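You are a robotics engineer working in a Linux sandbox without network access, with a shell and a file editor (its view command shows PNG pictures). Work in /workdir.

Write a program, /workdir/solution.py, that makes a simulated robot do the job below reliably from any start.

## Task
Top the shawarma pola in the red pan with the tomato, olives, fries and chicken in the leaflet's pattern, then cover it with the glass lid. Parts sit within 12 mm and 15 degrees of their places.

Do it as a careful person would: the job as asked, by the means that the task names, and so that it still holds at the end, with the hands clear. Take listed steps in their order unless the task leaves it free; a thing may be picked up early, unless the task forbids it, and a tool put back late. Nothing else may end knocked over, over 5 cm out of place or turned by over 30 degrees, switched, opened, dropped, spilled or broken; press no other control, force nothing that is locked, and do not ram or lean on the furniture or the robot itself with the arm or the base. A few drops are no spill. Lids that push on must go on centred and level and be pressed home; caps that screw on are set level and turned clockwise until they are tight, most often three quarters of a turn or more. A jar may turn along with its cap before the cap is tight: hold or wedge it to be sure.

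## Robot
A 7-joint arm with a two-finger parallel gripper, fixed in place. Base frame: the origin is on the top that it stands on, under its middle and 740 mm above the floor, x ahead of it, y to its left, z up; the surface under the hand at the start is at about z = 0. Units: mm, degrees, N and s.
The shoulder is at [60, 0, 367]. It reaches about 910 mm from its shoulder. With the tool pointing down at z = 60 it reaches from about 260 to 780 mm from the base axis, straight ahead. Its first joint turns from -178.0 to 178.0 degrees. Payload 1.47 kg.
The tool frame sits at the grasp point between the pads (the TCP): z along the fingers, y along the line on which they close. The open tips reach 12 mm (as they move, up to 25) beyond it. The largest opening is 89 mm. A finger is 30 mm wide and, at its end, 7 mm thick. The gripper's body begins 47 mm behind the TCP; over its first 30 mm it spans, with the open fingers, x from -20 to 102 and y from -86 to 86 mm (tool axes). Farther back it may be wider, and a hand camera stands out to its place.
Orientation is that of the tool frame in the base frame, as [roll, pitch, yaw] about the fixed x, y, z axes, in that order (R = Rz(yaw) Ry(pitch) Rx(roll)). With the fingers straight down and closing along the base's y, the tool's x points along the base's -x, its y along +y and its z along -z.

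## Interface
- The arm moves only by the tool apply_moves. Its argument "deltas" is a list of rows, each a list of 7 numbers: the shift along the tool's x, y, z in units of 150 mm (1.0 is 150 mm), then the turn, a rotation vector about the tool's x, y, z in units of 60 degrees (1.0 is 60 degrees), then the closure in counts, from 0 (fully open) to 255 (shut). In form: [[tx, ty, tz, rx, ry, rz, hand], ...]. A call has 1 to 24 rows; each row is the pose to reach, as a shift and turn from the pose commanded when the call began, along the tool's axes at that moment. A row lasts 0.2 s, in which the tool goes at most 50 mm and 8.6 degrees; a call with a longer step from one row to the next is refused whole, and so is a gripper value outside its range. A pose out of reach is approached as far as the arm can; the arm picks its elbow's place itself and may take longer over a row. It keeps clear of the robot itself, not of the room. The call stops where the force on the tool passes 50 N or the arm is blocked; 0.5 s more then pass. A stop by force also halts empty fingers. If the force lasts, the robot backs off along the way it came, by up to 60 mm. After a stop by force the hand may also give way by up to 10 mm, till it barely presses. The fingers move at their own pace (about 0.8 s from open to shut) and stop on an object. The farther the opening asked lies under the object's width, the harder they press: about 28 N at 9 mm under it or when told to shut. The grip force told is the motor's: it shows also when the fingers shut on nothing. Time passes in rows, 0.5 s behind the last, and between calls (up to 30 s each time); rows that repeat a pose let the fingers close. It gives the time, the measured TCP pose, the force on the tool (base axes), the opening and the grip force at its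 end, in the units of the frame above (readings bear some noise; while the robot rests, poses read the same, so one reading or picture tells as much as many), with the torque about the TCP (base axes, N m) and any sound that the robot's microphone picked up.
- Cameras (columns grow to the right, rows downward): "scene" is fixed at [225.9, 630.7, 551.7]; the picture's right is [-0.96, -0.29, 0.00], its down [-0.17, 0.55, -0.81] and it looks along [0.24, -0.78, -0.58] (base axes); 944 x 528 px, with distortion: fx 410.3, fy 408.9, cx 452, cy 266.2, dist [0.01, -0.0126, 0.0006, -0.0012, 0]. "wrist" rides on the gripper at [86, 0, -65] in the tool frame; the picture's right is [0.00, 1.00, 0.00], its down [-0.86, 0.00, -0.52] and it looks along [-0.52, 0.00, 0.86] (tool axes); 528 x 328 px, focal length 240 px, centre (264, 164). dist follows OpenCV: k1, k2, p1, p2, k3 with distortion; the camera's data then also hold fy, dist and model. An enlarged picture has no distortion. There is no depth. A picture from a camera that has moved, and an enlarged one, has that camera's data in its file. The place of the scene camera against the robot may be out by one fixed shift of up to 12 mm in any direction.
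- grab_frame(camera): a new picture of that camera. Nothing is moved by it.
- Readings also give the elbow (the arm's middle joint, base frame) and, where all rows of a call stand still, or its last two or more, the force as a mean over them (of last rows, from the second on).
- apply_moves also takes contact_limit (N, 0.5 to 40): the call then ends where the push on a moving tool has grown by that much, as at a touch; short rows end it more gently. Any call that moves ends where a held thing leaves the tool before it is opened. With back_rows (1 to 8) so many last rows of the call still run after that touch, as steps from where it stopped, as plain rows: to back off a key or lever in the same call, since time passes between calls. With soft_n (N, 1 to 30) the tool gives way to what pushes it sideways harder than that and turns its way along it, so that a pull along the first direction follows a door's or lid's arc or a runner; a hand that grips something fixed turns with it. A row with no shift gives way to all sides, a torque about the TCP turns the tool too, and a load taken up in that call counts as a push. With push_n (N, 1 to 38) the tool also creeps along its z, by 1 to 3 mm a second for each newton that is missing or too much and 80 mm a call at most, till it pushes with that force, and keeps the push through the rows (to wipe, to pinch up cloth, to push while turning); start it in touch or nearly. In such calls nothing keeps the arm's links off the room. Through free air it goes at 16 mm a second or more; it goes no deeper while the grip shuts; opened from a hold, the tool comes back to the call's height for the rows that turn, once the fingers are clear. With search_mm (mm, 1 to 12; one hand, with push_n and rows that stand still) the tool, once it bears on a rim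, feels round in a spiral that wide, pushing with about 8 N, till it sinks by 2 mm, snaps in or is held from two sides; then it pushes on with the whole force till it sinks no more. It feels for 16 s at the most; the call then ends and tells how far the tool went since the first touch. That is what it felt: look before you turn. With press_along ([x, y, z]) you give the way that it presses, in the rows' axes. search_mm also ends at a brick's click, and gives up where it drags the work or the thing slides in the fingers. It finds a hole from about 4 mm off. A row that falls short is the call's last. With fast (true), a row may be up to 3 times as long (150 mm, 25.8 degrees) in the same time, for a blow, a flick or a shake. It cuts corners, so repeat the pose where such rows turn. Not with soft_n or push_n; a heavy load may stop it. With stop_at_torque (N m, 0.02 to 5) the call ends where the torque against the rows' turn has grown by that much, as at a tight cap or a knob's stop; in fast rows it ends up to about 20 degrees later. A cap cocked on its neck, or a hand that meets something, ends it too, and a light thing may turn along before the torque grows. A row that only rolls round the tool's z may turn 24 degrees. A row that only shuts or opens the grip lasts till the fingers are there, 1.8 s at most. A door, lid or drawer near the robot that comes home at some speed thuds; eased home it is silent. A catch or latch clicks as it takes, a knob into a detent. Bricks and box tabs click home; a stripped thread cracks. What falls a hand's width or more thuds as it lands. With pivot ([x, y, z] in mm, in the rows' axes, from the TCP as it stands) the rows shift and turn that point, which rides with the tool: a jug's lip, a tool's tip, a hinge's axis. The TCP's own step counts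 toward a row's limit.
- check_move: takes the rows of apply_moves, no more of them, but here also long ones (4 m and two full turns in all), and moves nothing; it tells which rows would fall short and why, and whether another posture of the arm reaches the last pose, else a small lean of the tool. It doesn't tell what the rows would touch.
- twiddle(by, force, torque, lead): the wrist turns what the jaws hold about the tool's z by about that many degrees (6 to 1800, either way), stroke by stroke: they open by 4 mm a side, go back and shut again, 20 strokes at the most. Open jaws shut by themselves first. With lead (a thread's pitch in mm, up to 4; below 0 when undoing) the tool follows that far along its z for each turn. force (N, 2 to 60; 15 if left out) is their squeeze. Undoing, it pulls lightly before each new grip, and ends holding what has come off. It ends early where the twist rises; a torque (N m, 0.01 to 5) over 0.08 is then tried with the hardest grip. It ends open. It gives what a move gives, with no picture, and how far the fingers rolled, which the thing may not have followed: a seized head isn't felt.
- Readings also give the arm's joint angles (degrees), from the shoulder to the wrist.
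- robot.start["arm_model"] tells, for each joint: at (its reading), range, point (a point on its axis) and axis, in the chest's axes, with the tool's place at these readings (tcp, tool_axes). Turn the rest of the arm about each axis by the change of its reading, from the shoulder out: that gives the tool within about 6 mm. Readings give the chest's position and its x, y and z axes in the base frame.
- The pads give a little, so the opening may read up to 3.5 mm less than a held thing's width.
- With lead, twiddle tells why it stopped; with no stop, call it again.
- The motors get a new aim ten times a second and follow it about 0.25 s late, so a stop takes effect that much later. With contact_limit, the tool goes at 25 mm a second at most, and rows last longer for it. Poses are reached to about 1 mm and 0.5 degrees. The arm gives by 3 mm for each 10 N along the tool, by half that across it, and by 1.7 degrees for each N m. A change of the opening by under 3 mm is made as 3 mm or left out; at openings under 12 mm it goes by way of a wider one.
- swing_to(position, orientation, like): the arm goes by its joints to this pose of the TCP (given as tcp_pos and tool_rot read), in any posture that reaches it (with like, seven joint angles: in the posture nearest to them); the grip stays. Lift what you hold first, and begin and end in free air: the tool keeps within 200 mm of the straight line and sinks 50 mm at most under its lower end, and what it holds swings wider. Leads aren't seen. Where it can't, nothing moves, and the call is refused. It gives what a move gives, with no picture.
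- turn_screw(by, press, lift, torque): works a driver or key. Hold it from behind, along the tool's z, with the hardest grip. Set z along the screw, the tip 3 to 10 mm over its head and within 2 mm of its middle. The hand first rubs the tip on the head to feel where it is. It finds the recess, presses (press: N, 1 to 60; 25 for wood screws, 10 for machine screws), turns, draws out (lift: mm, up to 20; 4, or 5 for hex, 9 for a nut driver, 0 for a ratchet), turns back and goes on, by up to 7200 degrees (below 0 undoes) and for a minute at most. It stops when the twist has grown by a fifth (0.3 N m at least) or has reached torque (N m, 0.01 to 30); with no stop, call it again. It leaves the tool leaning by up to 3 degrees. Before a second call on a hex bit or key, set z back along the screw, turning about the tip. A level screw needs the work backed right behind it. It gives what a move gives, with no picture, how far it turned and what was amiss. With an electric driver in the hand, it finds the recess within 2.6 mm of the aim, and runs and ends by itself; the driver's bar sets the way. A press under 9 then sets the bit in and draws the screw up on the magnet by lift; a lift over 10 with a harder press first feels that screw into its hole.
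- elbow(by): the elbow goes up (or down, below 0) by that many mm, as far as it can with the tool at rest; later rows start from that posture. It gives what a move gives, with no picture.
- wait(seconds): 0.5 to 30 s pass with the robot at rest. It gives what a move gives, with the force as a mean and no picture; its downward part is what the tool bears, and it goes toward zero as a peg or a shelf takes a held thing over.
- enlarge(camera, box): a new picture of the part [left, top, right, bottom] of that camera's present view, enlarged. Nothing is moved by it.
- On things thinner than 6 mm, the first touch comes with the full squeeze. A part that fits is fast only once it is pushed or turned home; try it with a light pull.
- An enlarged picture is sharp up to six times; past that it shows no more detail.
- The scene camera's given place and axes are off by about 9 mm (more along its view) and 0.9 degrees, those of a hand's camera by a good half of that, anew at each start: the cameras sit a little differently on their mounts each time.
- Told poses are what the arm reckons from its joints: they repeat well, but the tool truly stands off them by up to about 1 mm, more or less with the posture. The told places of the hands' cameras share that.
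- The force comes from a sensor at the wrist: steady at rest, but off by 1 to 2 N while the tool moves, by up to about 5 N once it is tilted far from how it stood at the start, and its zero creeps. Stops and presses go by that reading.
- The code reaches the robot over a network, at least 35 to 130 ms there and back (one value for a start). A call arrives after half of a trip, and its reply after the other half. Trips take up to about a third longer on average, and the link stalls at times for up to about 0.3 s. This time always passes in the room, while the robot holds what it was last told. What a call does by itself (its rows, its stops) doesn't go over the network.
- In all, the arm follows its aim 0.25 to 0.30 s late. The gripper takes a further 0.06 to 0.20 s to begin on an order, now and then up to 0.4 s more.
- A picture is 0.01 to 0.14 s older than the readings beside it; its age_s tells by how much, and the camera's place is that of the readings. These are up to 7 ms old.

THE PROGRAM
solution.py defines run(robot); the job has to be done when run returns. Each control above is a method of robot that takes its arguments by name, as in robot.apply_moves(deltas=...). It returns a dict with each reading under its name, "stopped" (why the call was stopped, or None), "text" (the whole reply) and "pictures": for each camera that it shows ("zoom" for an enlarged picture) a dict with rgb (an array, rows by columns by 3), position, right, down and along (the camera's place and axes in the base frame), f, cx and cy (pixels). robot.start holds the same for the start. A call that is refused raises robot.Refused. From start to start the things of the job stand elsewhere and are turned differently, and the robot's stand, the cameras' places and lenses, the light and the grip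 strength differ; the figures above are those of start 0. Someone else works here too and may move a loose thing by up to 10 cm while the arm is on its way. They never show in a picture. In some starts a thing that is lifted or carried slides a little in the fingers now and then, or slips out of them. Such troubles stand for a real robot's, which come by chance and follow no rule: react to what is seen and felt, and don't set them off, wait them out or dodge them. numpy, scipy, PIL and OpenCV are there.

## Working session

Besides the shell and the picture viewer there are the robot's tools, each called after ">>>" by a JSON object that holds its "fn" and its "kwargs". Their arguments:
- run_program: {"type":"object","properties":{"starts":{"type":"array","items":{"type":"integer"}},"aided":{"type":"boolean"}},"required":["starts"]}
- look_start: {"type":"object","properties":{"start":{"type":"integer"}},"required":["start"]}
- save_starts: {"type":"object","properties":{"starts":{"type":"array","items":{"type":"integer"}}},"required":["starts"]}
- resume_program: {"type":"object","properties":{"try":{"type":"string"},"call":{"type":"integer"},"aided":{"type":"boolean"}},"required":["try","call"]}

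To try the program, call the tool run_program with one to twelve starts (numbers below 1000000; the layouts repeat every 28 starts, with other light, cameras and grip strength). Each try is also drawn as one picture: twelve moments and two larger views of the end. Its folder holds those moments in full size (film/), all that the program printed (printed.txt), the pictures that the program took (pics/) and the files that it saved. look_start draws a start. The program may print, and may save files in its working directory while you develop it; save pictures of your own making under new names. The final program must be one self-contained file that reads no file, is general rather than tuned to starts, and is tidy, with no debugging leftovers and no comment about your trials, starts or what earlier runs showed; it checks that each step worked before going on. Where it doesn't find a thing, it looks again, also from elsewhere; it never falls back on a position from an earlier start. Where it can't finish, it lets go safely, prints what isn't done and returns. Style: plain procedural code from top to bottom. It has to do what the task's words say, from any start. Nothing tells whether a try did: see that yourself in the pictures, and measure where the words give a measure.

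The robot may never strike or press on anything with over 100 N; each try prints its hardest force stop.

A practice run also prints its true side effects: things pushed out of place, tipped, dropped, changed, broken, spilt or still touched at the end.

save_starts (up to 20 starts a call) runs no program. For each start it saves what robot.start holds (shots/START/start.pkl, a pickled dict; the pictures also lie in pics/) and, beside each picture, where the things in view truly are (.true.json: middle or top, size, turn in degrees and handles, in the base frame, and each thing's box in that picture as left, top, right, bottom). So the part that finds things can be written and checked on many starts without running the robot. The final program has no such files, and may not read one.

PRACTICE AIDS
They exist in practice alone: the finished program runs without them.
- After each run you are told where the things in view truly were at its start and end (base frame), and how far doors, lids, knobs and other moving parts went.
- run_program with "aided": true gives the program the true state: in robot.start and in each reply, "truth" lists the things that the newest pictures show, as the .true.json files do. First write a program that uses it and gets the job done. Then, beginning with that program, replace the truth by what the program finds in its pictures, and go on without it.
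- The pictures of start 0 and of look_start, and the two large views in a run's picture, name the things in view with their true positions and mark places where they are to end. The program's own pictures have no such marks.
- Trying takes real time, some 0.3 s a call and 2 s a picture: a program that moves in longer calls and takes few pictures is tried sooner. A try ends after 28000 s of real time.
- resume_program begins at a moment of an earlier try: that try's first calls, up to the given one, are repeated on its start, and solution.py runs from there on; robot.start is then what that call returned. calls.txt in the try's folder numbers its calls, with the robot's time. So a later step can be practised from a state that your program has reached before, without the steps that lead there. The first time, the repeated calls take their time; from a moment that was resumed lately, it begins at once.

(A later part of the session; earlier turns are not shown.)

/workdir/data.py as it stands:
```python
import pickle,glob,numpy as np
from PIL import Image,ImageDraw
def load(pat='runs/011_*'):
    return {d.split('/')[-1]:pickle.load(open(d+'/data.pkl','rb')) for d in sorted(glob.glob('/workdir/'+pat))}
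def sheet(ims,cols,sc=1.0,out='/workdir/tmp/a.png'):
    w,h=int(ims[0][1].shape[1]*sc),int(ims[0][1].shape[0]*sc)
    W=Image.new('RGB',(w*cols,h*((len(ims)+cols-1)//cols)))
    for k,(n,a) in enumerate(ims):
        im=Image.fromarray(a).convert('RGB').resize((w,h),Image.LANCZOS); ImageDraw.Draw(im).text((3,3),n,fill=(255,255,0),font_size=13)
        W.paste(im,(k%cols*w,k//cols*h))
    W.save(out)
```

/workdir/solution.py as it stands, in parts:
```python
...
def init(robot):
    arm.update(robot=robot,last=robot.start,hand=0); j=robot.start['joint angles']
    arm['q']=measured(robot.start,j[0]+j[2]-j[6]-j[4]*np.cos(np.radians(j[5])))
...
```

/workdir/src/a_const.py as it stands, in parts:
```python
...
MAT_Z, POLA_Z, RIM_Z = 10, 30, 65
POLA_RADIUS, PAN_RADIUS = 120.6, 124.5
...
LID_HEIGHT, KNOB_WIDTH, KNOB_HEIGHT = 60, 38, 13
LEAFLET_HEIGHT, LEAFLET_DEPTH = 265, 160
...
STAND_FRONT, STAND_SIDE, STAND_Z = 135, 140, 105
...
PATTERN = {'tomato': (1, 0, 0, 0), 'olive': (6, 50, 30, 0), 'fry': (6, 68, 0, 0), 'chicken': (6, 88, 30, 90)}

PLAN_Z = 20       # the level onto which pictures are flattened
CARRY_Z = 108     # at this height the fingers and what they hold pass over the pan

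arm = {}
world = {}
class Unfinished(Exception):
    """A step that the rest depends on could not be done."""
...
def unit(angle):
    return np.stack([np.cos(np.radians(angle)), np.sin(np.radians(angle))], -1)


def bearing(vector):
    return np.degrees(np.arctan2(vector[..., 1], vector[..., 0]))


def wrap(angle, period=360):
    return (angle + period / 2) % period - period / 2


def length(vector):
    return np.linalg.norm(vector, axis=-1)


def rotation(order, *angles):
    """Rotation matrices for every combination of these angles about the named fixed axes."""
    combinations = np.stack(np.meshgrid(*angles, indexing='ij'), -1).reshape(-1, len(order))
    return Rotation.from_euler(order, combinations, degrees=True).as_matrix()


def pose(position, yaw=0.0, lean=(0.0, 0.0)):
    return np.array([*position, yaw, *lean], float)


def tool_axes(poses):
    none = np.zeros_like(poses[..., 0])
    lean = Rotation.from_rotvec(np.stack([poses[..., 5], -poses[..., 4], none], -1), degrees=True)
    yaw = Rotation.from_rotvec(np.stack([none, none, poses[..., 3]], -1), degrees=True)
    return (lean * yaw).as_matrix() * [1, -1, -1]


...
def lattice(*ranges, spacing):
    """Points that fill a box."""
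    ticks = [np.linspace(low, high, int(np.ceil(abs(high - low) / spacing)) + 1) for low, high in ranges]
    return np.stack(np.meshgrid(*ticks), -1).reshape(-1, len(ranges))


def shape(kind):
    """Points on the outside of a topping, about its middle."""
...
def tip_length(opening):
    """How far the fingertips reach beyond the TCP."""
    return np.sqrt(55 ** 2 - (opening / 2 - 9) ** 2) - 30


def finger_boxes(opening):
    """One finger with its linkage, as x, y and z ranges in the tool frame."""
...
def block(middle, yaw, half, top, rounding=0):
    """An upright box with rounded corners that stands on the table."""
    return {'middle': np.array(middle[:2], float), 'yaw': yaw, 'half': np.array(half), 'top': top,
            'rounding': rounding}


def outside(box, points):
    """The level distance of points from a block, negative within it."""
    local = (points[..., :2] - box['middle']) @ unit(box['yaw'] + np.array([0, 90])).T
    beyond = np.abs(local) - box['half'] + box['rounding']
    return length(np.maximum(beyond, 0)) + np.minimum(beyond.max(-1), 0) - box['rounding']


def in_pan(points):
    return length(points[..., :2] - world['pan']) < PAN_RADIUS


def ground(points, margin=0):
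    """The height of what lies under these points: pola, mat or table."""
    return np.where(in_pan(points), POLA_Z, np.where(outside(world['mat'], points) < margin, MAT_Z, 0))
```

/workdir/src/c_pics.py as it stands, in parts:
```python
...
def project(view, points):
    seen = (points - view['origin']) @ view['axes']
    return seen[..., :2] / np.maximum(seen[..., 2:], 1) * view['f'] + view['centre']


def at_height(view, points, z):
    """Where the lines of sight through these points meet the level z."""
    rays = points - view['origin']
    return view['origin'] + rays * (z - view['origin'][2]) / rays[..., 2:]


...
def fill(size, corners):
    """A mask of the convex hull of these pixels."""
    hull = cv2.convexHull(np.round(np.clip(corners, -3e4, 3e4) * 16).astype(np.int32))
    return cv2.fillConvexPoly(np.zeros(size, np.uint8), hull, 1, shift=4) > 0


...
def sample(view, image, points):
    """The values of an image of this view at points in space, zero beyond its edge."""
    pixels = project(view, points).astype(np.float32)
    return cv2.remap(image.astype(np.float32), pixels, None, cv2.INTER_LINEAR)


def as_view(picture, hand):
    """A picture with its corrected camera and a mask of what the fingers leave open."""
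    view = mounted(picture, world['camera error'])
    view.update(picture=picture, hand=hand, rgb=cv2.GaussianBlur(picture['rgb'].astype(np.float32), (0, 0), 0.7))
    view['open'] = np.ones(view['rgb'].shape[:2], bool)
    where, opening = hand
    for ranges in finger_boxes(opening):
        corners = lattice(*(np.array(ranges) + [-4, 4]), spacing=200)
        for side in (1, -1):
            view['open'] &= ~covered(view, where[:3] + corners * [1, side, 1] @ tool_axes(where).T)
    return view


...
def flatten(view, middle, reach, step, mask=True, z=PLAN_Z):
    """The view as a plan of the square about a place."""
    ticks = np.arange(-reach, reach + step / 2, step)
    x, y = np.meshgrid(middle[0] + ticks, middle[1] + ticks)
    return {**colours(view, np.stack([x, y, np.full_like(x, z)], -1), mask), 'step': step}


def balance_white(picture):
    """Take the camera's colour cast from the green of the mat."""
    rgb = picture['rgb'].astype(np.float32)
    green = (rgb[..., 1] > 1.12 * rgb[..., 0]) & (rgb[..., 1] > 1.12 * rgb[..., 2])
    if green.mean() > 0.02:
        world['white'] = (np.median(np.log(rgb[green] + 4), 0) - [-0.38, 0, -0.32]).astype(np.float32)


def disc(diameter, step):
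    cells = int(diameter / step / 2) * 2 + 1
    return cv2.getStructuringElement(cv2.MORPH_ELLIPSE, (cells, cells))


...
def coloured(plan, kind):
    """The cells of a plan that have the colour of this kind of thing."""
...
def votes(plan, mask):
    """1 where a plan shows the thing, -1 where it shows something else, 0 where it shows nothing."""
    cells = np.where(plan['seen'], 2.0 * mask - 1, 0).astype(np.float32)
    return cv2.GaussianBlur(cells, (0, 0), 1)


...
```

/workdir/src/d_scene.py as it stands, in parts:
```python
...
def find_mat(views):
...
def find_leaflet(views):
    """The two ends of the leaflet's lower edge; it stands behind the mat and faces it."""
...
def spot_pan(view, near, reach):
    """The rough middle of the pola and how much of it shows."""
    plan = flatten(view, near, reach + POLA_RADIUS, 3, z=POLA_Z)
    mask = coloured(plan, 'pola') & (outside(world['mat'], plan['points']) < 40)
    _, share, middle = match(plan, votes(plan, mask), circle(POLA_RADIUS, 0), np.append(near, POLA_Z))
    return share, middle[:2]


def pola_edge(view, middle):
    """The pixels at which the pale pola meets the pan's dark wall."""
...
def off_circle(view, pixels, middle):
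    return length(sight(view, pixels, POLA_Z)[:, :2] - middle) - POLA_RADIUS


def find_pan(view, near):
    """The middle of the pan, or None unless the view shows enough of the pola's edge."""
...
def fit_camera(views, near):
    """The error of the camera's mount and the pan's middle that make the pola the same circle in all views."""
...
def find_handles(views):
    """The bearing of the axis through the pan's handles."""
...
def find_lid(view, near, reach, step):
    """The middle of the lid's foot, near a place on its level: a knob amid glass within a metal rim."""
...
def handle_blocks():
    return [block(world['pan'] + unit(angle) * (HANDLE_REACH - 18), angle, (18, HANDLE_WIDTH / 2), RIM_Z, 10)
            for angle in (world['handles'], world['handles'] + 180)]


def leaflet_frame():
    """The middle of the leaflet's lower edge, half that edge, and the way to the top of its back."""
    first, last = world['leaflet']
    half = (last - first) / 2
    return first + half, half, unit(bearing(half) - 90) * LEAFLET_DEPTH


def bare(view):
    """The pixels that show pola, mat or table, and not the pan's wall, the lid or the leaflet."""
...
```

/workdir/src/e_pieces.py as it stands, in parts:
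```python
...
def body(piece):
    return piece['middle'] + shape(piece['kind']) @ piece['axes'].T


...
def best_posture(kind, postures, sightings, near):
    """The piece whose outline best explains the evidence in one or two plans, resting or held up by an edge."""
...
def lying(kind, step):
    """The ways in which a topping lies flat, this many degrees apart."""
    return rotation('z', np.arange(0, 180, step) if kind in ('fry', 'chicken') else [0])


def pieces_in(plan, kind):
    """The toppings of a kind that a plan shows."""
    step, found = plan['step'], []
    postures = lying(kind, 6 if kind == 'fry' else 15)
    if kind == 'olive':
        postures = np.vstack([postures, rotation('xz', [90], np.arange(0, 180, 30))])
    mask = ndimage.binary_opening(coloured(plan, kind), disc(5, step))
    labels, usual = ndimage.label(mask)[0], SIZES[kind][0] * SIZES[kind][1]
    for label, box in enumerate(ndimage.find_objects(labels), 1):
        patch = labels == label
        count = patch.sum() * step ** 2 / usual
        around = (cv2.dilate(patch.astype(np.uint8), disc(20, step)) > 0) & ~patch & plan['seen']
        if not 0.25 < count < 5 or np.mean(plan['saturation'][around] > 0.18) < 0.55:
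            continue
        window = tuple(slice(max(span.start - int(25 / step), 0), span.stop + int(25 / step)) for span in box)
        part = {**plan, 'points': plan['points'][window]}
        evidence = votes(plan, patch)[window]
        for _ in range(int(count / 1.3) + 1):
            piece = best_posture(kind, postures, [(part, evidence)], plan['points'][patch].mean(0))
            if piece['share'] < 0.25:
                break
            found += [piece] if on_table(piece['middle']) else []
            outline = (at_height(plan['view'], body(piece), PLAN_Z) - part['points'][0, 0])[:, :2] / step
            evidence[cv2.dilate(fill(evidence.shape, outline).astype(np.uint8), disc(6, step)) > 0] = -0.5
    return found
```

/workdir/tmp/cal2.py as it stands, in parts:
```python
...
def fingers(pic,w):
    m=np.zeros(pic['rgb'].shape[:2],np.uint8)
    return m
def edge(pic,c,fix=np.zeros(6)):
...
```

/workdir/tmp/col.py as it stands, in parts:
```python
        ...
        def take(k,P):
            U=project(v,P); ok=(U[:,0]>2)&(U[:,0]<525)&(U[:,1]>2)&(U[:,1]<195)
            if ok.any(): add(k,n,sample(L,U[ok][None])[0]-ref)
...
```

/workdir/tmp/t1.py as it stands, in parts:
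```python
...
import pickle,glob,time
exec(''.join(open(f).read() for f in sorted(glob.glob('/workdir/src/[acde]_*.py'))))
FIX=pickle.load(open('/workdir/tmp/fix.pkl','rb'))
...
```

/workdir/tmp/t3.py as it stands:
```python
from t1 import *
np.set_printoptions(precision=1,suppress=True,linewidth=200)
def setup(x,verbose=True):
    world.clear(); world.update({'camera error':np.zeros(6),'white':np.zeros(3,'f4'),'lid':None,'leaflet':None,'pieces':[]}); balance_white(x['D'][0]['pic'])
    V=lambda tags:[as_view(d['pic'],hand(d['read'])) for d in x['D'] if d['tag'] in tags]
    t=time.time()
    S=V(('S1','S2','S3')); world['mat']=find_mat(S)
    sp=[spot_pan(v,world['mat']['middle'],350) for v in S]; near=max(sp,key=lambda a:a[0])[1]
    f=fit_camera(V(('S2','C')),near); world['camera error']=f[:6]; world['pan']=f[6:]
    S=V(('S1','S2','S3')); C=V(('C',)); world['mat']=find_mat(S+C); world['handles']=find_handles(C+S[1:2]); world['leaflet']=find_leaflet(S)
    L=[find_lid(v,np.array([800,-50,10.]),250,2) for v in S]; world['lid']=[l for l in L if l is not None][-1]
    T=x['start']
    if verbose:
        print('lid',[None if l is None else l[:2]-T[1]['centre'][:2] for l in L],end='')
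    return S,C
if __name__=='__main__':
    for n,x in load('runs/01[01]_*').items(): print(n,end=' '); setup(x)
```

```bash
cd /workdir
python3 - <<'E'
import re
p='/workdir/src/a_const.py'; s=open(p).read()
s=s.replace('''PLAN_Z = 20       # the level onto which pictures are flattened
CARRY_Z = 108     # at this height the fingers and what they hold pass over the pan
''','''SHIFT_ALLOWED, TURN_ALLOWED = 12, 15

# The hand above its fingers, as x, y and z ranges in the tool frame: body, plug, camera and wrist.
HAND_BOXES = [((-38, 38), (-55, 55), (-170, -47)), ((-58, -38), (-25, 25), (-125, -77)),
              ((62, 108), (-25, 25), (-95, -46)), ((-55, 55), (-55, 55), (-340, -170))]
CAMERA = np.array([86, 0, -65])
SHOULDER = np.array([60, 0])
WIDE_OPEN = 89

PLAN_Z = 20       # the level onto which pictures are flattened
CARRY_Z = 108     # at this height the fingers and what they hold pass over the pan
HOPELESS = 150    # a pose that costs this much is not tried
''')
open(p,'w').write(s)
E
cat > src/b_motion.py <<'E'
# ---------------------------------------------------------------- moving

def take_reading(reply, yaw):
    """Note the hand's pose, with its yaw counted on from about this one, and its opening."""
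    axes = Rotation.from_euler('xyz', reply['tool_rot'], degrees=True).as_matrix()
    lean = unit(bearing(axes[:, 2])) * np.degrees(np.arccos(np.clip(-axes[2, 2], -1, 1)))
    turned = -bearing(axes[:, 0] @ tool_axes(pose((0, 0, 0), 0, lean)))
    arm.update(pose=pose(reply['tcp_pos'], yaw + wrap(turned - yaw), lean), width=reply['grip_width'])


def path(ways, step=45, turn=8.3):
    """Poses in even steps along straight lines from the present pose through these."""
    poses, start = [], arm['pose']
    for end in ways:
        change = end - start
        count = int(np.ceil(max(length(change[:3]) / step, (abs(change[3]) + length(change[4:])) / turn)))
        poses += [start + change * number / count for number in range(1, count + 1)]
        start = end
    return np.array(poses or [start])


def rows(poses):
    axes = tool_axes(arm['pose'])
    shifts = (poses[:, :3] - arm['pose'][:3]) @ axes / 150
    turns = Rotation.from_matrix(axes.T @ tool_axes(poses)).as_rotvec(degrees=True) / 60
    return [row + [arm['closure']] for row in np.hstack([shifts, turns]).tolist()]


def reachable(ways):
    return 'would fall short' not in arm['robot'].check_move(deltas=rows(path(ways, 1000, 90)[:24]))


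def follow(poses, **options):
    """Go through these poses, one to a row; false if the arm is stopped or falls short."""
    for first in range(0, len(poses), 20):
        part = poses[first:first + 20]
        reply = arm['robot'].apply_moves(deltas=rows(part), **options)
        take_reading(reply, part[-1, 3])
        dev_move(reply, part[-1], options)  # dev
        if reply['stopped'] or np.abs(arm['pose'] - part[-1]).max() > 5:
            return False
    return True


def set_opening(opening):
    """Ask for an opening; the fingers take it up during the next move."""
    arm['closure'] = round(255 * (1 - min(opening, WIDE_OPEN) / WIDE_OPEN))


def grip(opening):
    set_opening(opening)
    follow(path([]))


def holding():
    return arm['closure'] == 255 and arm['width'] > 4


def raised(where, z):
    return pose((*where[:2], max(where[2], z)), where[3], where[4:])


def backed(where, distance):
    """The pose drawn back along the fingers."""
    return pose(where[:3] - distance * tool_axes(where)[:, 2], where[3], where[4:])


def hover(where):
    """The pose above a grasp from which the hand can leave; close to its base the arm must stay low."""
    return raised(backed(where, 20), np.interp(length(where[:2] - SHOULDER), (160, 240), (75, CARRY_Z)))


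def free_air(where):
    """The nearest pose in which the hand can turn, clear of the pan, the leaflet and the robot."""
    where = raised(where, CARRY_Z)
    if world['leaflet'] is not None:
        middle, _, back = leaflet_frame()
        ahead = -back / LEAFLET_DEPTH
        where[:2] += ahead * max(0, 100 - (where[:2] - middle) @ ahead)
    where[0] = max(where[0], 290 + 3 * max(0, where[4]))
    return where


def route(start, end):
    return [free_air(start), free_air(end), end]


def travel(end):
    return follow(path(route(arm['pose'], end)))


def lower(end, push=4):
    """Ease the hand down to a pose; returns how far above it a touch ended the move."""
    near, last = backed(end, 20), backed(end, 6)
    creep = [last + (end - last) * share for share in (1 / 3, 2 / 3, 1)]
    follow(np.vstack([path([near, last], 20), creep]), contact_limit=push)
    return arm['pose'][2] - end[2]


def lift():
    return follow(path([backed(arm['pose'], 20), hover(arm['pose'])], 20))


E
cat > src/f_plan.py <<'E'
# ---------------------------------------------------------------- choosing poses

def edges(ranges, spacing):
    """Points along the edges of a box."""
    points = lattice(*ranges, spacing=spacing)
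    return points[np.isclose(points[..., None], np.array(ranges, float)).any(-1).sum(1) >= 2]


def hand_points(opening):
    finger = np.vstack([edges(ranges, spacing) for ranges, spacing in zip(finger_boxes(opening), (5, 6, 9, 12))])
    return np.vstack([finger, finger * [1, -1, 1]] + [edges(ranges, 20) for ranges in HAND_BOXES])


def tip_corners(opening):
    return lattice((-15.5, 15.5), (-opening / 2 - 7, opening / 2 + 7), (tip_length(opening),) * 2, spacing=8)


def placed(poses, points):
    """Points of the tool frame as they stand in the base frame at each of these poses."""
    return poses[:, None, :3] + points @ tool_axes(poses).transpose(0, 2, 1)


def footprint(piece):
    points, yaw = body(piece), bearing(piece['axes'][:, 0])
    half = np.abs((points[:, :2] - piece['middle'][:2]) @ unit(yaw + np.array([0, 90])).T).max(0)
    return block(piece['middle'], yaw, half, points[:, 2].max(), 0 if piece['kind'] == 'fry' else 0.9 * half.min())


def obstacles(place, apart_from=None):
    """All that stands near a place, except the pan's wall, as blocks."""
    blocks = handle_blocks() + [block((0, 0), 0, (STAND_FRONT + 3, STAND_SIDE + 3), STAND_Z)]
    if world['lid'] is not None:
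        lid = world['lid']
        blocks += [block(lid, 0, (radius, radius), lid[2] + top, radius)
                   for radius, top in ((PAN_RADIUS + 1, 16), (100, 34), (KNOB_WIDTH / 2, LID_HEIGHT))]
    if world['leaflet'] is not None:
        middle, half, back = leaflet_frame()
        blocks += [block(middle + back * (1 + up) / 2, bearing(half), (length(half), LEAFLET_DEPTH * (1 - up) / 2 + 4),
                         LEAFLET_HEIGHT * (up + 0.125)) for up in np.arange(0, 1, 0.125)]
    blocks += [footprint(piece) for piece in world['pieces'] if piece is not apart_from]
    return [box for box in blocks if outside(box, place) < 110 + box['top']]


def clearance(points, blocks):
    """For each set of points, its least distance from the blocks, the pan's wall and the ground."""
    height = points[..., 2]
    gaps = np.maximum(np.abs(length(points[..., :2] - world['pan']) - PAN_RADIUS + 1.5) - 2, height - RIM_Z)
    for box in blocks:
        low = height < box['top'] + 10
        gaps[low] = np.minimum(gaps[low], np.maximum(outside(box, points[low]), height[low] - box['top']))
    return np.minimum(gaps, height - ground(points) + 6).min(-1)


def stances(yaws, leans, sides):
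    """Poses at the origin for every yaw, lean towards the camera's side and lean along the line of closing."""
    yaw, lean, side = (values.ravel() for values in np.meshgrid(yaws, leans, sides))
    tipped = unit(yaw) * lean[:, None] + unit(yaw + 90) * side[:, None]
    return np.column_stack([np.zeros((len(yaw), 3)), wrap(yaw), tipped])


def strain(poses, yaw):
    """The cost of poses to the arm, coming from this yaw: turning, leaning and nearing the limits of its reach."""
    offsets = poses[:, :2] - SHOULDER
    radius, twist = length(offsets), np.abs(poses[:, 3] - bearing(offsets))
    outward = (poses[:, 4:] * offsets).sum(1) / radius
    cramped = 150 + 0.75 * (np.clip(poses[:, 2], 50, 120) - 37) + 3.2 * outward - radius
    stretched = radius - 710 - 135 * np.sin(np.radians(1.7 * outward))
    return (0.04 * np.abs(poses[:, 3] - yaw) + 0.02 * twist + 0.5 * np.maximum(twist - 140, 0)
            + 0.3 * length(poses[:, 4:]) + 0.6 * np.maximum(np.maximum(cramped, stretched), 0))


def ranked(poses, costs, points, blocks):
    """The best few poses with their costs, counting how closely these points of the hand pass things."""
    totals = np.full(len(costs), np.inf)
    for batch in np.array_split(np.argsort(costs), len(costs) // 60 + 1):
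        if costs[batch[0]] > min(totals.min() + 10, HOPELESS):
            break
        totals[batch] = costs[batch] + 1.5 * np.maximum(6 - clearance(placed(poses[batch], points), blocks), 0) ** 2
    return [(totals[index], poses[index]) for index in np.argsort(totals)[:30] if totals[index] < HOPELESS]


def viewpoint(place, distance, unlike=None):
    """A pose from which the hand camera looks steeply down on a place, or from another angle than a view."""
    poses = stances(np.arange(-150, 151, 30), (-20, -10, 0, 15, 30, 45), (-15, 0, 15))
    axes = tool_axes(poses)
    rays = axes @ [-0.22, 0, 0.975]
    poses[:, :3] = place - axes @ CAMERA
    poses[:, :3] -= rays * np.maximum(distance, (poses[:, 2] - CARRY_Z) / rays[:, 2])[:, None]
    costs = strain(poses, arm['pose'][3]) + 0.02 * np.degrees(np.arccos(-rays[:, 2])) ** 2
    if unlike is not None:
        earlier = (place - unlike['origin']) / length(place - unlike['origin'])
        costs += 3 * np.maximum(32 - np.degrees(np.arccos(np.clip(rays @ earlier, -1, 1))), 0)
    lines = place - rays[:, None] * np.arange(25, 80, 5)[:, None]
    costs += 2 * np.maximum(12 - clearance(lines + [0, 0, 5], handle_blocks()), 0)
    options = ranked(poses, costs, 1.1 * hand_points(WIDE_OPEN), obstacles(place))
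    return next((where for _, where in options if reachable(route(arm['pose'], where))), None)


def is_round(kind):
    return SIZES[kind][0] == SIZES[kind][1]


def tilt(kind, axes):
    """By how much a topping with these axes is off lying flat."""
    if kind == 'fry':
        return np.degrees(np.arcsin(np.clip(np.abs(axes[..., 2, 0]), 0, 1)))
    return np.degrees(np.arccos(np.clip(np.abs(axes[..., 2, 2]), 0, 1)))


def grasps(piece, opening):
    """The best poses in which to take a piece across its width so that it can be laid flat."""
    kind, axes = piece['kind'], piece['axes']
    yaws = bearing(axes[:, 2]) + np.arange(0, 360, 15) if is_round(kind) else bearing(axes[:, 0]) + np.array([0, 180])
    turned = stances(yaws, (-20, -10, 0, 10, 20, 30, 40, 50), (-14, -7, 0, 7, 14))
    tools = tool_axes(turned)
    held = tools.transpose(0, 2, 1) @ axes
    askew = np.degrees(np.arcsin(np.clip(np.abs(held[:, 1, 0 if kind == 'fry' else 2]), 0, 1)))
    left_tilted = np.min([tilt(kind, tool @ held) for tool in tool_axes(stances(0, (-15, 0, 15), 0))], 0)
    basis = 0.04 * askew ** 2 + 0.02 * left_tilted ** 2
    poses, costs, tip = [], [], tip_length(SIZES[kind][1])
    for along in (-24, -12, 0, 12, 24) if kind == 'fry' else (0,):
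        for across in (-10, -5, 0, 5, 10):
            trial = turned.copy()
            trial[:, :3] = piece['middle'] + along * axes[:, 0] - tools @ [across, 0, tip - 8]
            corners = placed(trial, tip_corners(opening))
            rise = np.maximum(ground(corners, 2) + 1.5 - corners[..., 2], 0).max(1) / -tools[:, 2, 2]
            trial[:, :3] -= tools[:, :, 2] * rise[:, None]
            poses.append(trial)
            costs.append(basis + 2 * np.maximum(rise - 4.5, 0) ** 2 + 0.05 * across ** 2 + 0.4 * abs(along))
    poses, costs = np.vstack(poses), np.concatenate(costs)
    for missed in world['missed']:
        costs += 30 * np.exp(-length((poses - missed) / [15, 15, 15, 30, 10, 10]) ** 2)
    return ranked(poses, costs + strain(poses, arm['pose'][3]), hand_points(opening), obstacles(piece['middle'], piece))


def drops(piece, grasp, slot):
    """The best poses in which to let go of a piece, taken in this grasp, so that it lies in a slot [x, y, yaw]."""
    kind, tool = piece['kind'], tool_axes(grasp)
    held, offset = tool.T @ piece['axes'], (piece['middle'] - grasp[:3]) @ tool
    opening, poses = SIZES[kind][1] + 7, []
    for stance in stances(0, (-20, -15, -10, 0, 10, 20, 30, 40), (-7, 0, 7)):
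        heading = bearing((tool_axes(stance) @ held)[:, 0])
        yaws = slot[2] - heading + np.arange(0, 360, 15 if is_round(kind) else 180)
        poses.append(stances(yaws, stance[4], stance[5]))
    poses = np.vstack(poses)
    tools, load = tool_axes(poses), offset + shape(kind) @ held.T
    poses[:, :3] = [*slot[:2], ground(slot)] - tools @ offset
    under_load, under_tips = (placed(poses, points)[..., 2].min(1) for points in (load, tip_corners(opening)))
    poses[:, 2] += ground(slot) + np.maximum(0.7 - under_load, 1.2 - under_tips)
    fall = np.maximum(under_load - under_tips, 0)
    costs = strain(poses, grasp[3]) + 0.03 * tilt(kind, tools @ held) ** 2 + 0.5 * fall ** 2
    return ranked(poses, costs, np.vstack([hand_points(opening), load]), obstacles(slot, piece))


def plan_pick(piece, slot):
    """The grasp and opening that serve best for bringing a piece to a slot, or None."""
    width, options = SIZES[piece['kind']][1], []
    takes = [(cost + extra, grasp, width + play) for play, extra in ((11, 0), (6, 10))
             for cost, grasp in grasps(piece, width + play)]
    for cost, grasp, opening in sorted(takes, key=lambda take: take[0]):
        if len(options) > 3 and cost > min(option[0] for option in options):
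            break
        options += [(cost + more, grasp, opening, drop) for more, drop in drops(piece, grasp, slot)[:1]]
    for cost, grasp, opening, drop in sorted(options, key=lambda option: option[0])[:15]:
        there = route(arm['pose'], hover(grasp)) + [grasp, hover(grasp)]
        if reachable(there + route(hover(grasp), hover(drop)) + [drop]):
            note('plan', round(cost, 1), 'grasp', grasp, opening, 'drop', drop)  # dev
            return grasp, opening
    return None


def spare_slot():
    """The most open place on the mat between the robot and the pan."""
    places = lattice((280, 420), world['mat']['middle'][1] + np.array([-110, 110]), (MAT_Z + 5,) * 2, spacing=20)
    room = length(places[:, :2] - world['pan']) - PAN_RADIUS - 20
    for box in obstacles(places.mean(0)) + [footprint(piece) for piece in world['pieces']]:
        room = np.minimum(room, outside(box, places))
    return np.append(places[room.argmax(), :2], 0)


E
cat > src/g_job.py <<'E'
# ---------------------------------------------------------------- looking

def snap():
    view = as_view(arm['robot'].grab_frame(camera='wrist')['pictures']['wrist'], (arm['pose'], arm['width']))
    dev_view(view)  # dev
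    return view


def look_from(where):
    """The view from a pose, or None if the hand does not get there."""
    return snap() if where is not None and travel(where) else None


def close_up(view, place, reach):
    """An enlarged view of what lies about a place."""
    height, width = view['open'].shape
    half = np.array([width / height, 1]) * np.clip(reach * view['f'] / length(place - view['origin']), 28, height / 2)
    corner = np.clip(project(view, place) - half, 0, [width, height] - 2 * half)
    reply = arm['robot'].enlarge(camera='wrist', box=[int(value) for value in (*corner, *(corner + 2 * half))])
    zoom = as_view(reply['pictures']['zoom'], view['hand'])
    dev_view(zoom)  # dev
    return zoom


def circle_pan(near):
    """Three views of the pan from different sides."""
    views = []
    for yaw, lean, aside, height in ((80, 5, 70, 270), (0, 10, 50, 260), (-80, 5, 100, 330)):
        where = pose((0, 0, 0), yaw, unit(yaw) * lean)
        where[:3] = np.append(near + unit(yaw) * aside, height) - tool_axes(where) @ CAMERA
        views.append(look_from(where))
    return [view for view in views if view is not None]


def renewed(views):
    return [as_view(view['picture'], view['hand']) for view in views]


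def sweep(shift):
    """Views along the table from high up."""
    stops = [((340, -90, 300), 0), ((600, -60, 340), 25), ((740, -30, 280), 38)]
    views = [look_from(pose(np.add(position, shift), 0, (lean, 0))) for position, lean in stops]
    return [view for view in views if view is not None]


def survey():
    """Find the kitchenware and the toppings, and calibrate the hand camera on the pola's edge."""
    start = raised(arm['pose'], 340)
    follow(path([start, pose((450, -60, 360), start[3] / 2)]))
    for shift in ((0, 0, 0), (-20, 80, 30), (-30, -60, 60)):
        wide = sweep(shift)
        for view in wide[:1]:
            balance_white(view['picture'])
        world['mat'] = find_mat(wide) if wide else None
        if world['mat'] is None:
            continue
        near = max((spot_pan(view, world['mat']['middle'], 350) for view in wide), key=lambda spot: spot[0])[1]
        close = circle_pan(near)
        fit = fit_camera(close + wide[1:2], near)
        if fit is None:
            continue
        world.update({'camera error': fit[:6], 'pan': fit[6:]})
        wide, close = renewed(wide), renewed(close)
        world.update(mat=find_mat(wide + close), handles=find_handles(close + wide[1:2]), leaflet=find_leaflet(wide))
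        if world['handles'] is not None and world['leaflet'] is not None:
            break
    else:
        raise Unfinished('the pan on its mat and the leaflet were not found')
    lids = [find_lid(view, np.append(world['mat']['middle'], MAT_Z), 450, 2) for view in wide]
    world['lid'] = next((lid for lid in lids[::-1] if lid is not None), None)
    for view in wide[::-1] + close:
        notice(view)
    note('survey', {key: value for key, value in world.items() if key != 'pieces'})  # dev
    dev_map()  # dev


def pan_moved(view):
    if length(view['origin'][:2] - world['pan']) > 200:
        return False
    pixels = pola_edge(view, world['pan'])
    note('pan check', len(pixels), np.median(np.abs(off_circle(view, pixels, world['pan']))) if len(pixels) else None)  # dev
    return len(pixels) > 10 and np.median(np.abs(off_circle(view, pixels, world['pan']))) > 2.5


def refind_pan():
    """Measure the pan anew and forget what was known about the pieces in it."""
    world['pieces'] = [piece for piece in world['pieces'] if not in_pan(piece['middle'])]
    for _ in range(3):
        views = circle_pan(world['pan'])
        middles = [middle for middle in (find_pan(view, world['pan']) for view in views) if middle is not None]
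        if middles:
            moved = length(np.median(middles, 0) - world['pan'])
            world['pan'] = np.median(middles, 0)
            handles = find_handles(views)
            note('refind pan', world['pan'], handles)  # dev
            if handles is not None and moved < 30:
                world['handles'] = handles
                for view in views:
                    notice(view)
                return
    raise Unfinished('the pan was moved and not found again')


def notice(view):
    """Bring the list of pieces up to date with a view."""
    mask = bare(view)
    middle = at_height(view, view['origin'] + view['axes'] @ [0, -0.2, 1], PLAN_Z)
    plan = flatten(view, middle, min(330, 1.1 * view['origin'][2]), 1.25, mask)
    surface = view['open'] & mask

    def in_full_sight(piece):
        points = piece['middle'] + 1.25 * (body(piece) - piece['middle'])
        within = np.abs(piece['middle'][:2] - middle[:2]).max() < len(plan['seen']) * 0.625 - 40
        return within and sample(view, surface, points[None]).min() > 0.99

    known = world['pieces']
    pieces = [piece for piece in known if not in_full_sight(piece)]
    for piece in (piece for kind in SIZES for piece in pieces_in(plan, kind)):
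        if in_full_sight(piece):
            same = nearest(known, piece, 5)
            pieces = [other for other in pieces if nearest([other], piece, 12) is None]
            pieces.append(same if same is not None and same.get('laid') else piece)
        elif nearest(pieces, piece, 30) is None:
            pieces.append(piece)
    world['pieces'] = pieces


def nearest(pieces, piece, limit):
    """The nearest of the pieces of the same kind, if it is within the limit."""
    gaps = [length(other['middle'][:2] - piece['middle'][:2]) if other['kind'] == piece['kind'] else np.inf
            for other in pieces]
    return pieces[np.argmin(gaps)] if min(gaps, default=np.inf) < limit else None


def forget(piece):
    world['pieces'] = [other for other in world['pieces'] if other is not piece]


def look_over(place, distance):
    """Look down on a place and note what is there; None if that fails or the pan has moved."""
    view = look_from(viewpoint(np.append(place[:2], ground(place) + 6), distance))
    if view is None:
        return None
    if pan_moved(view):
        return refind_pan()
    notice(view)
    return view


def sighting(view, piece):
    """A fine plan of a piece and the evidence in it for that piece alone."""
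    zoom = close_up(view, piece['middle'], 50)
    middle = at_height(zoom, piece['middle'], PLAN_Z)
    plan = flatten(zoom, middle, 60, 0.5, bare(zoom))
    mask = ndimage.binary_opening(coloured(plan, piece['kind']), disc(3, 0.5))
    outline = at_height(zoom, body(piece), PLAN_Z)[:, :2]
    around = fill(mask.shape, (outline - plan['points'][0, 0, :2]) / 0.5)
    return plan, votes(plan, mask & (ndimage.distance_transform_edt(~around) < 20))


def examine(piece):
    """Look closely at a piece and return it as it lies, or None if it is not there."""
    view = look_over(piece['middle'], 165)
    found = nearest(world['pieces'], piece, 25)
    if view is None or found is None:
        forget(piece)
        return None
    kind, sightings = found['kind'], [sighting(view, found)]
    fit = best_posture(kind, lying(kind, 3), sightings, found['middle'])
    note('examine', kind, fit['middle'], round(bearing(fit['axes'][:, 0]), 1), 'share', round(fit['share'], 2))  # dev
    levels = ground(body(fit) + 0.3 * (body(fit) - fit['middle']))
    if fit['share'] < FLAT_SHARE[kind] or levels.min() < levels.max():
        second = look_from(viewpoint(fit['middle'], 165, view))
        if second is not None:
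            sightings.append(sighting(second, fit))
            fit = best_posture(kind, leaning(fit), sightings, fit['middle'])
            for size in (10, 5):
                fit = best_posture(kind, rotation('xyz', *[(0, -size, size)] * 3) @ fit['axes'], sightings, fit['middle'])
            note(' two views', fit['middle'], round(bearing(fit['axes'][:, 0]), 1), 'tilt', tilt(kind, fit['axes']), fit['axes'][:, 2], 'share', round(fit['share'], 2))  # dev
    dev_truth(fit)  # dev
    forget(found)
    if fit['share'] < 0.35:
        return None
    world['pieces'].append(fit)
    return fit


# ---------------------------------------------------------------- laying the toppings

def slots(kind):
    """The places [x, y, yaw] that the leaflet gives to a kind of topping."""
    count, radius, first, turn = PATTERN[kind]
    angles = world['handles'] + first + np.arange(count) * 360 / count
    return np.column_stack([world['pan'] + radius * unit(angles), angles + turn])


def misfit(piece, slot):
    """How far a piece is from lying in a slot, as a share of what is allowed."""
    turn = 0 if is_round(piece['kind']) else wrap(bearing(piece['axes'][:, 0]) - slot[2], 180)
    return max(length(piece['middle'][:2] - slot[:2]) / SHIFT_ALLOWED,
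               np.hypot(turn, 0.4 * tilt(piece['kind'], piece['axes'])) / TURN_ALLOWED)


def empty_slots(kind):
    laid = [piece['middle'][:2] for piece in world['pieces'] if piece['kind'] == kind and piece.get('laid')]
    return [index for index, slot in enumerate(slots(kind))
            if all(length(middle - slot[:2]) > SHIFT_ALLOWED for middle in laid)]


def loose_piece(kind):
    """The next piece to see to: one in the pan if there is one, else the nearest that has given least trouble."""
    def order(piece):
        troubles = sum(length(missed[:2] - piece['middle'][:2]) < 30 for missed in world['missed'])
        return length(piece['middle'][:2] - world['pan']) + 200 * troubles + 300 * max(0.5 - piece['share'], 0)

    return min((piece for piece in world['pieces'] if piece['kind'] == kind and not piece.get('laid')),
               key=order, default=None)


def search(kind):
    """Look over the table, part by part, until a loose piece of this kind shows."""
    x, y = world['pan']
    places = [(x, y), (300, y - 130), (300, y + 130), (200, y), (x, y - 170), (x, y + 170), (x + 190, y + 130),
              (x + 190, y - 130), (230, y - 300)]
    for distance in (280, 190):
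        for place in places:
            look_over(np.array(place), distance)
            if loose_piece(kind) is not None:
                return loose_piece(kind)
    return None


def pick(piece, grasp, opening):
    """Take hold of a piece and lift it."""
    set_opening(opening)
    if travel(hover(grasp)) and lower(grasp) < 2.5:
        grip(0)
        note('gripped', arm['width'])  # dev
        if abs(arm['width'] - SIZES[piece['kind']][1]) < 6:
            forget(piece)
            lift()
            return True
        grip(opening)
    world['missed'].append(grasp)
    note('MISSED')  # dev
    lift()
    return False


def put(piece, grasp, slot):
    """Lay the held piece in a slot; false if it is still held or was lost on the way."""
    options = (drop for _, drop in drops(piece, grasp, slot))
    drop = next((drop for drop in options if reachable(route(arm['pose'], hover(drop)) + [drop])), None)
    if drop is None or not travel(hover(drop)) or not holding():
        return False
    if in_pan(slot) and pan_moved(snap()):
        refind_pan()
        return False
    short = lower(drop)
    note('lowered', round(short, 1), arm['width'])  # dev
    if not holding() or short > 9:
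        lift()
        return False
    grip(arm['width'] + 8)
    lift()
    axes = rotation('z', slot[2])[0]
    world['pieces'].append({**piece, 'middle': np.append(slot[:2], ground(slot) + SIZES[piece['kind']][2] / 2), 'axes': axes})
    return True


def transfer(piece, index):
    """Bring a piece to a slot of the pattern or, failing that, back to the mat."""
    kind = piece['kind']
    plan = plan_pick(piece, slots(kind)[index]) or plan_pick(piece, spare_slot())
    if plan is None:
        note('NO PLAN')  # dev
        world['missed'].append(pose(piece['middle']))
        return
    if not pick(piece, *plan):
        return
    for attempt in range(4):
        if not holding():
            note('LOST', arm['pose'])  # dev
            for other in world['pieces']:
                other['laid'] = other.get('laid') and length(other['middle'][:2] - arm['pose'][:2]) > 90
            set_opening(WIDE_OPEN)
            look_over(arm['pose'][:3], 260)
            return
        if put(piece, plan[0], slots(kind)[index] if attempt < 2 else spare_slot()):
            return
    if holding():
        raise Unfinished(f'no place was found to put down the {kind}')


def lay(kind):
    """Fill the pattern's slots for one kind, checking each piece where it comes to lie."""
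    tries = np.zeros(PATTERN[kind][0])
    for _ in range(4 * len(tries) + 8):
        if not empty_slots(kind):
            return
        piece = loose_piece(kind) or search(kind)
        if piece is None:
            return
        piece = examine(piece)
        empty = empty_slots(kind)
        if piece is None or not empty:
            continue
        distances = length(slots(kind)[empty, :2] - piece['middle'][:2])
        index = empty[distances.argmin() if in_pan(piece['middle']) else distances.argmax()]
        note('misfit', kind, index, round(misfit(piece, slots(kind)[index]), 2))  # dev
        if misfit(piece, slots(kind)[index]) < min(0.3 + 0.15 * max(tries[index], 1), 0.9):
            piece['laid'] = True
        else:
            tries[index] += 1
            transfer(piece, index)


# ---------------------------------------------------------------- the lid

def knob_place():
    """Look closely at the lid and return the middle of its knob, or None."""
    x, y = world['pan']
    guesses = [] if world['lid'] is None else [world['lid']]
    for guess in guesses + [np.array([x + 300, y + aside, MAT_Z]) for aside in (0, 100, -100)]:
        for distance, reach in ((230, 150), (170, 40)):
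            view = look_from(viewpoint(guess + [0, 0, LID_HEIGHT], distance))
            guess = None if view is None else find_lid(view, guess, reach, reach / 100)
            note('lid', guess)  # dev
            if guess is None:
                break
        else:
            world['lid'] = guess
            return guess + [0, 0, LID_HEIGHT - KNOB_HEIGHT / 2]
    return None


def knob_pose(knob, yaw, lean):
    where = pose(knob, yaw, unit(yaw) * lean)
    return backed(where, tip_length(KNOB_WIDTH) - 9)


def cover():
    """Put the lid on the pan."""
    set_opening(WIDE_OPEN)
    knob = knob_place()
    seat = np.append(world['pan'], RIM_Z - 6 + LID_HEIGHT - KNOB_HEIGHT / 2)
    yaw = bearing(knob[:2] - SHOULDER)
    for lean in (30, 40, 50):
        grasp, drop = knob_pose(knob, yaw, lean), knob_pose(seat, yaw, lean)
        top = drop[2] + 25
        if reachable(route(arm['pose'], hover(grasp)) + [grasp, raised(grasp, top), raised(drop, top), drop]):
            break
    note('lid grasp', grasp, drop)  # dev
    set_opening(KNOB_WIDTH + 22)
    travel(hover(grasp))
    note('lowered', lower(grasp))  # dev
    grip(0)
    note('gripped', arm['width'])  # dev
    follow(path([raised(arm['pose'], top), raised(drop, top)], 15))
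    snap()  # dev
    drop[2] -= 8
    follow(path([drop], 2), contact_limit=6)
    note('seated', arm['pose'], arm['width'])  # dev
    grip(KNOB_WIDTH + 22)
    follow(path([backed(arm['pose'], 50), raised(backed(arm['pose'], 50), 220)], 20))
    snap()  # dev


# ---------------------------------------------------------------- the job

def run(robot):
    joints = robot.start['joint angles']
    arm.update(robot=robot, closure=0)
    take_reading(robot.start, joints[0] + joints[2] - joints[6] - joints[4] * np.cos(np.radians(joints[5])))
    world.update({'camera error': np.zeros(6), 'white': np.zeros(3, np.float32), 'leaflet': None, 'lid': None,
                  'pieces': [], 'missed': []})
    try:
        survey()
        for kind in SIZES:
            lay(kind)
        dev_map()  # dev
        set_opening(WIDE_OPEN)
        look_over(world['pan'], 250)
        for kind in SIZES:
            lay(kind)
        dev_final()  # dev
        cover()
    except Unfinished as reason:
        print(f'Not done: {reason}.')
E
python3 - <<'E'
p='/workdir/src/e_pieces.py'; s=open(p).read()
s=s.replace('''def pieces_in(plan, kind):''','''def leaning(piece):
    """The ways in which a topping with about this outline may lean or stand."""
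    kind = piece['kind']
    if is_round(kind):
        return rotation('xz', (0, 20, 40, 60, 90), np.arange(0, 360, 20))
    return rotation('xyz', (0, -30, 30), (0, -15, 15, -30, 30), bearing(piece['axes'][:, 0]) + np.arange(-30, 31, 10))


def pieces_in(plan, kind):''')
open(p,'w').write(s)
p='/workdir/src/a_const.py'; s=open(p).read()
s=s.replace('''SHIFT_ALLOWED, TURN''','''# A piece that lies flat matches its outline at least this well.
FLAT_SHARE = {'tomato': 0.6, 'olive': 0.6, 'fry': 0.6, 'chicken': 0.5}
SHIFT_ALLOWED, TURN''')
open(p,'w').write(s)
E
cat > dev.py <<'E'


# ---------------------------------------------------------------- dev hooks
import pickle, time, traceback
np.set_printoptions(precision=1, suppress=True, linewidth=200)
DEV = {'t': 0, 'views': [], 'truth': [], 'log': None, 'final': []}
def note(*a):
    if DEV['log'] is None: DEV['log'] = open('log.txt', 'w')
    print(f"{DEV['t']:6.1f} c{DEV.get('n',0)}", *[round(float(x), 2) if isinstance(x, (float, np.floating)) else x for x in a], file=DEV['log'], flush=True)
def dev_move(reply, target, options):
    DEV['t'] = reply['t']; off = arm['pose'] - target
    if reply['stopped'] or np.abs(off).max() > 1.5:
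        note('  move', reply['stopped'], 'to', target, 'off', off, 'F', reply['force'], 'J', reply['joint angles'])
    DEV.setdefault('moves', []).append((reply['t'], target, off, reply['joint angles'], reply['force'], reply['grip_width']))
def dev_view(view):
    pic = view['picture']
    ok, png = cv2.imencode('.png', pic['rgb'])
    DEV['views'].append(dict(t=DEV['t'], pic={**pic, 'rgb': png}, hand=view['hand'], truth=DEV['truth'], world=pickle.loads(pickle.dumps(world))))
    note('  view', len(DEV['views']) - 1, view['hand'][0], 'zoom' if pic['f'] > 300 else '')
def dev_near(middle, kind):
    T = [t for t in DEV['truth'] if kind[:3] in t['name']]
    return min(T, key=lambda t: length(np.array(t['centre'][:2]) - middle[:2]), default=None)
def dev_truth(fit):
    t = dev_near(fit['middle'], fit['kind'])
    if t: note('   truth err', fit['middle'] - t['centre'], 'yaw', t['yaw'], 'err', round(wrap(bearing(fit['axes'][:, 0]) - t['yaw'], 180), 1), 'tilt', t['tilt'])
def dev_map():
    note('map', ' '.join(f"{p['kind'][:3]}{p['middle'].round().astype(int).tolist()}{p['share']:.2f}{'L' if p.get('laid') else ''}" for p in world['pieces']))
def dev_final():
    dev_map()
    print('laid', {k: PATTERN[k][0] - len(empty_slots(k)) for k in SIZES}, 't', DEV['t'])
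class Spy:
    def __init__(s, robot): s.r = robot; s.start = robot.start; s.Refused = robot.Refused
    def __getattr__(s, name):
        def call(**kw):
            reply = getattr(s.r, name)(**kw); DEV['n'] = DEV.get('n', 0) + 1
            if name in ('grab_frame', 'enlarge'): DEV['truth'] = reply.get('truth') or []
            if name == 'check_move' and 'would fall short' in reply: note('  short', reply['would fall short'][:110])
            return reply
        return call
job = run
def run(robot):
    t = time.time()
    try: job(Spy(robot))
    except Exception: note(traceback.format_exc()); print(traceback.format_exc()[-600:])
    pickle.dump({k: v for k, v in DEV.items() if k != 'log'}, open('dev.pkl', 'wb')); note('real', time.time() - t, 'cpu', time.process_time())
E
cat > build.py <<'E'
import glob,sys
s=''.join(open(f).read() for f in sorted(glob.glob('/workdir/src/[a-z]_*.py')))
if 'dev' in sys.argv: s+=open('/workdir/dev.py').read()
else: s=''.join(l for l in s.splitlines(True) if not l.rstrip().endswith('# dev'))
for f in sys.argv[1:]:
    if f.endswith('.py'): s+=open(f).read()
open('/workdir/solution.py','w').write(s); compile(s,'solution.py','exec'); print(s.count('\n'),'lines')
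E
python3 build.py dev; df -h /workdir | tail -1; du -sh runs; ls runs/015_start0 runs/015_start0/pics | head -20
```

```text
1243 lines
/dev/vda        252G  2.0G   80G   3% /
403M	runs
runs/015_start0:
calls.txt
data.pkl
film
film.png
pics
printed.txt
solution.py

runs/015_start0/pics:
000_scene.json
000_scene.png
000_wrist.json
000_wrist.png
003_wrist.json
003_wrist.png
006_wrist.json
006_wrist.png
008_wrist.json
008_wrist.png
```

```bash
cd /workdir && sed -i "s/\[acde\]_\*.py/[a-z]_*.py/" tmp/t1.py && cat > tmp/p1.py <<'E'
from t3 import *
def note(*a): LAST[:]=a
LAST=[]
def dev_map(): pass
class Stub:
    def check_move(s,deltas): assert len(deltas)<=24; return {}
arm.update(robot=Stub(),closure=0,pose=pose((400,0,120)),width=89)
KN=dict(f='fry',c='chicken',o='olive')
for n,x in load('runs/011_start'+sys.argv[1]).items():
    S,C=setup(x,False); world['missed']=[]; t=time.time()
    for v in S[::-1]+C: notice(v)
    print(n,'notice',round(time.time()-t,1),{k:sum(p['kind']==k for p in world['pieces']) for k in SIZES})
    for k in SIZES:
        for i,p in enumerate(sorted([p for p in world['pieces'] if p['kind']==k],key=lambda p:-p['middle'][0])):
            t=time.time(); vp=viewpoint(p['middle'],165); t1=time.time(); s=slots(k)[i%len(slots(k))]; r=plan_pick(p,s)
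            print(k[:3],p['middle'].round(),round(bearing(p['axes'][:,0])),'view',None if vp is None else vp.round(),*(LAST[1:] if r else ['NONE']),f'{t1-t:.1f} {time.time()-t1:.1f}')
            if r: forget(p); world['pieces'].append({**p,'middle':np.append(s[:2],30+SIZES[k][2]/2),'axes':rotation('z',s[2])[0]})
E
cd tmp && python3 p1.py 4
```

```text
011_start4 notice 2.6 {'tomato': 1, 'olive': 4, 'fry': 5, 'chicken': 6}Traceback (most recent call last):
  File "/workdir/tmp/p1.py", line 15, in <module>
    t=time.time(); vp=viewpoint(p['middle'],165); t1=time.time(); s=slots(k)[i%len(slots(k))]; r=plan_pick(p,s)
                                                                                                 ~~~~~~~~~^^^^^
  File "<string>", line 796, in plan_pick
NameError: name 'note' is not defined. Did you mean: 'None'?
```

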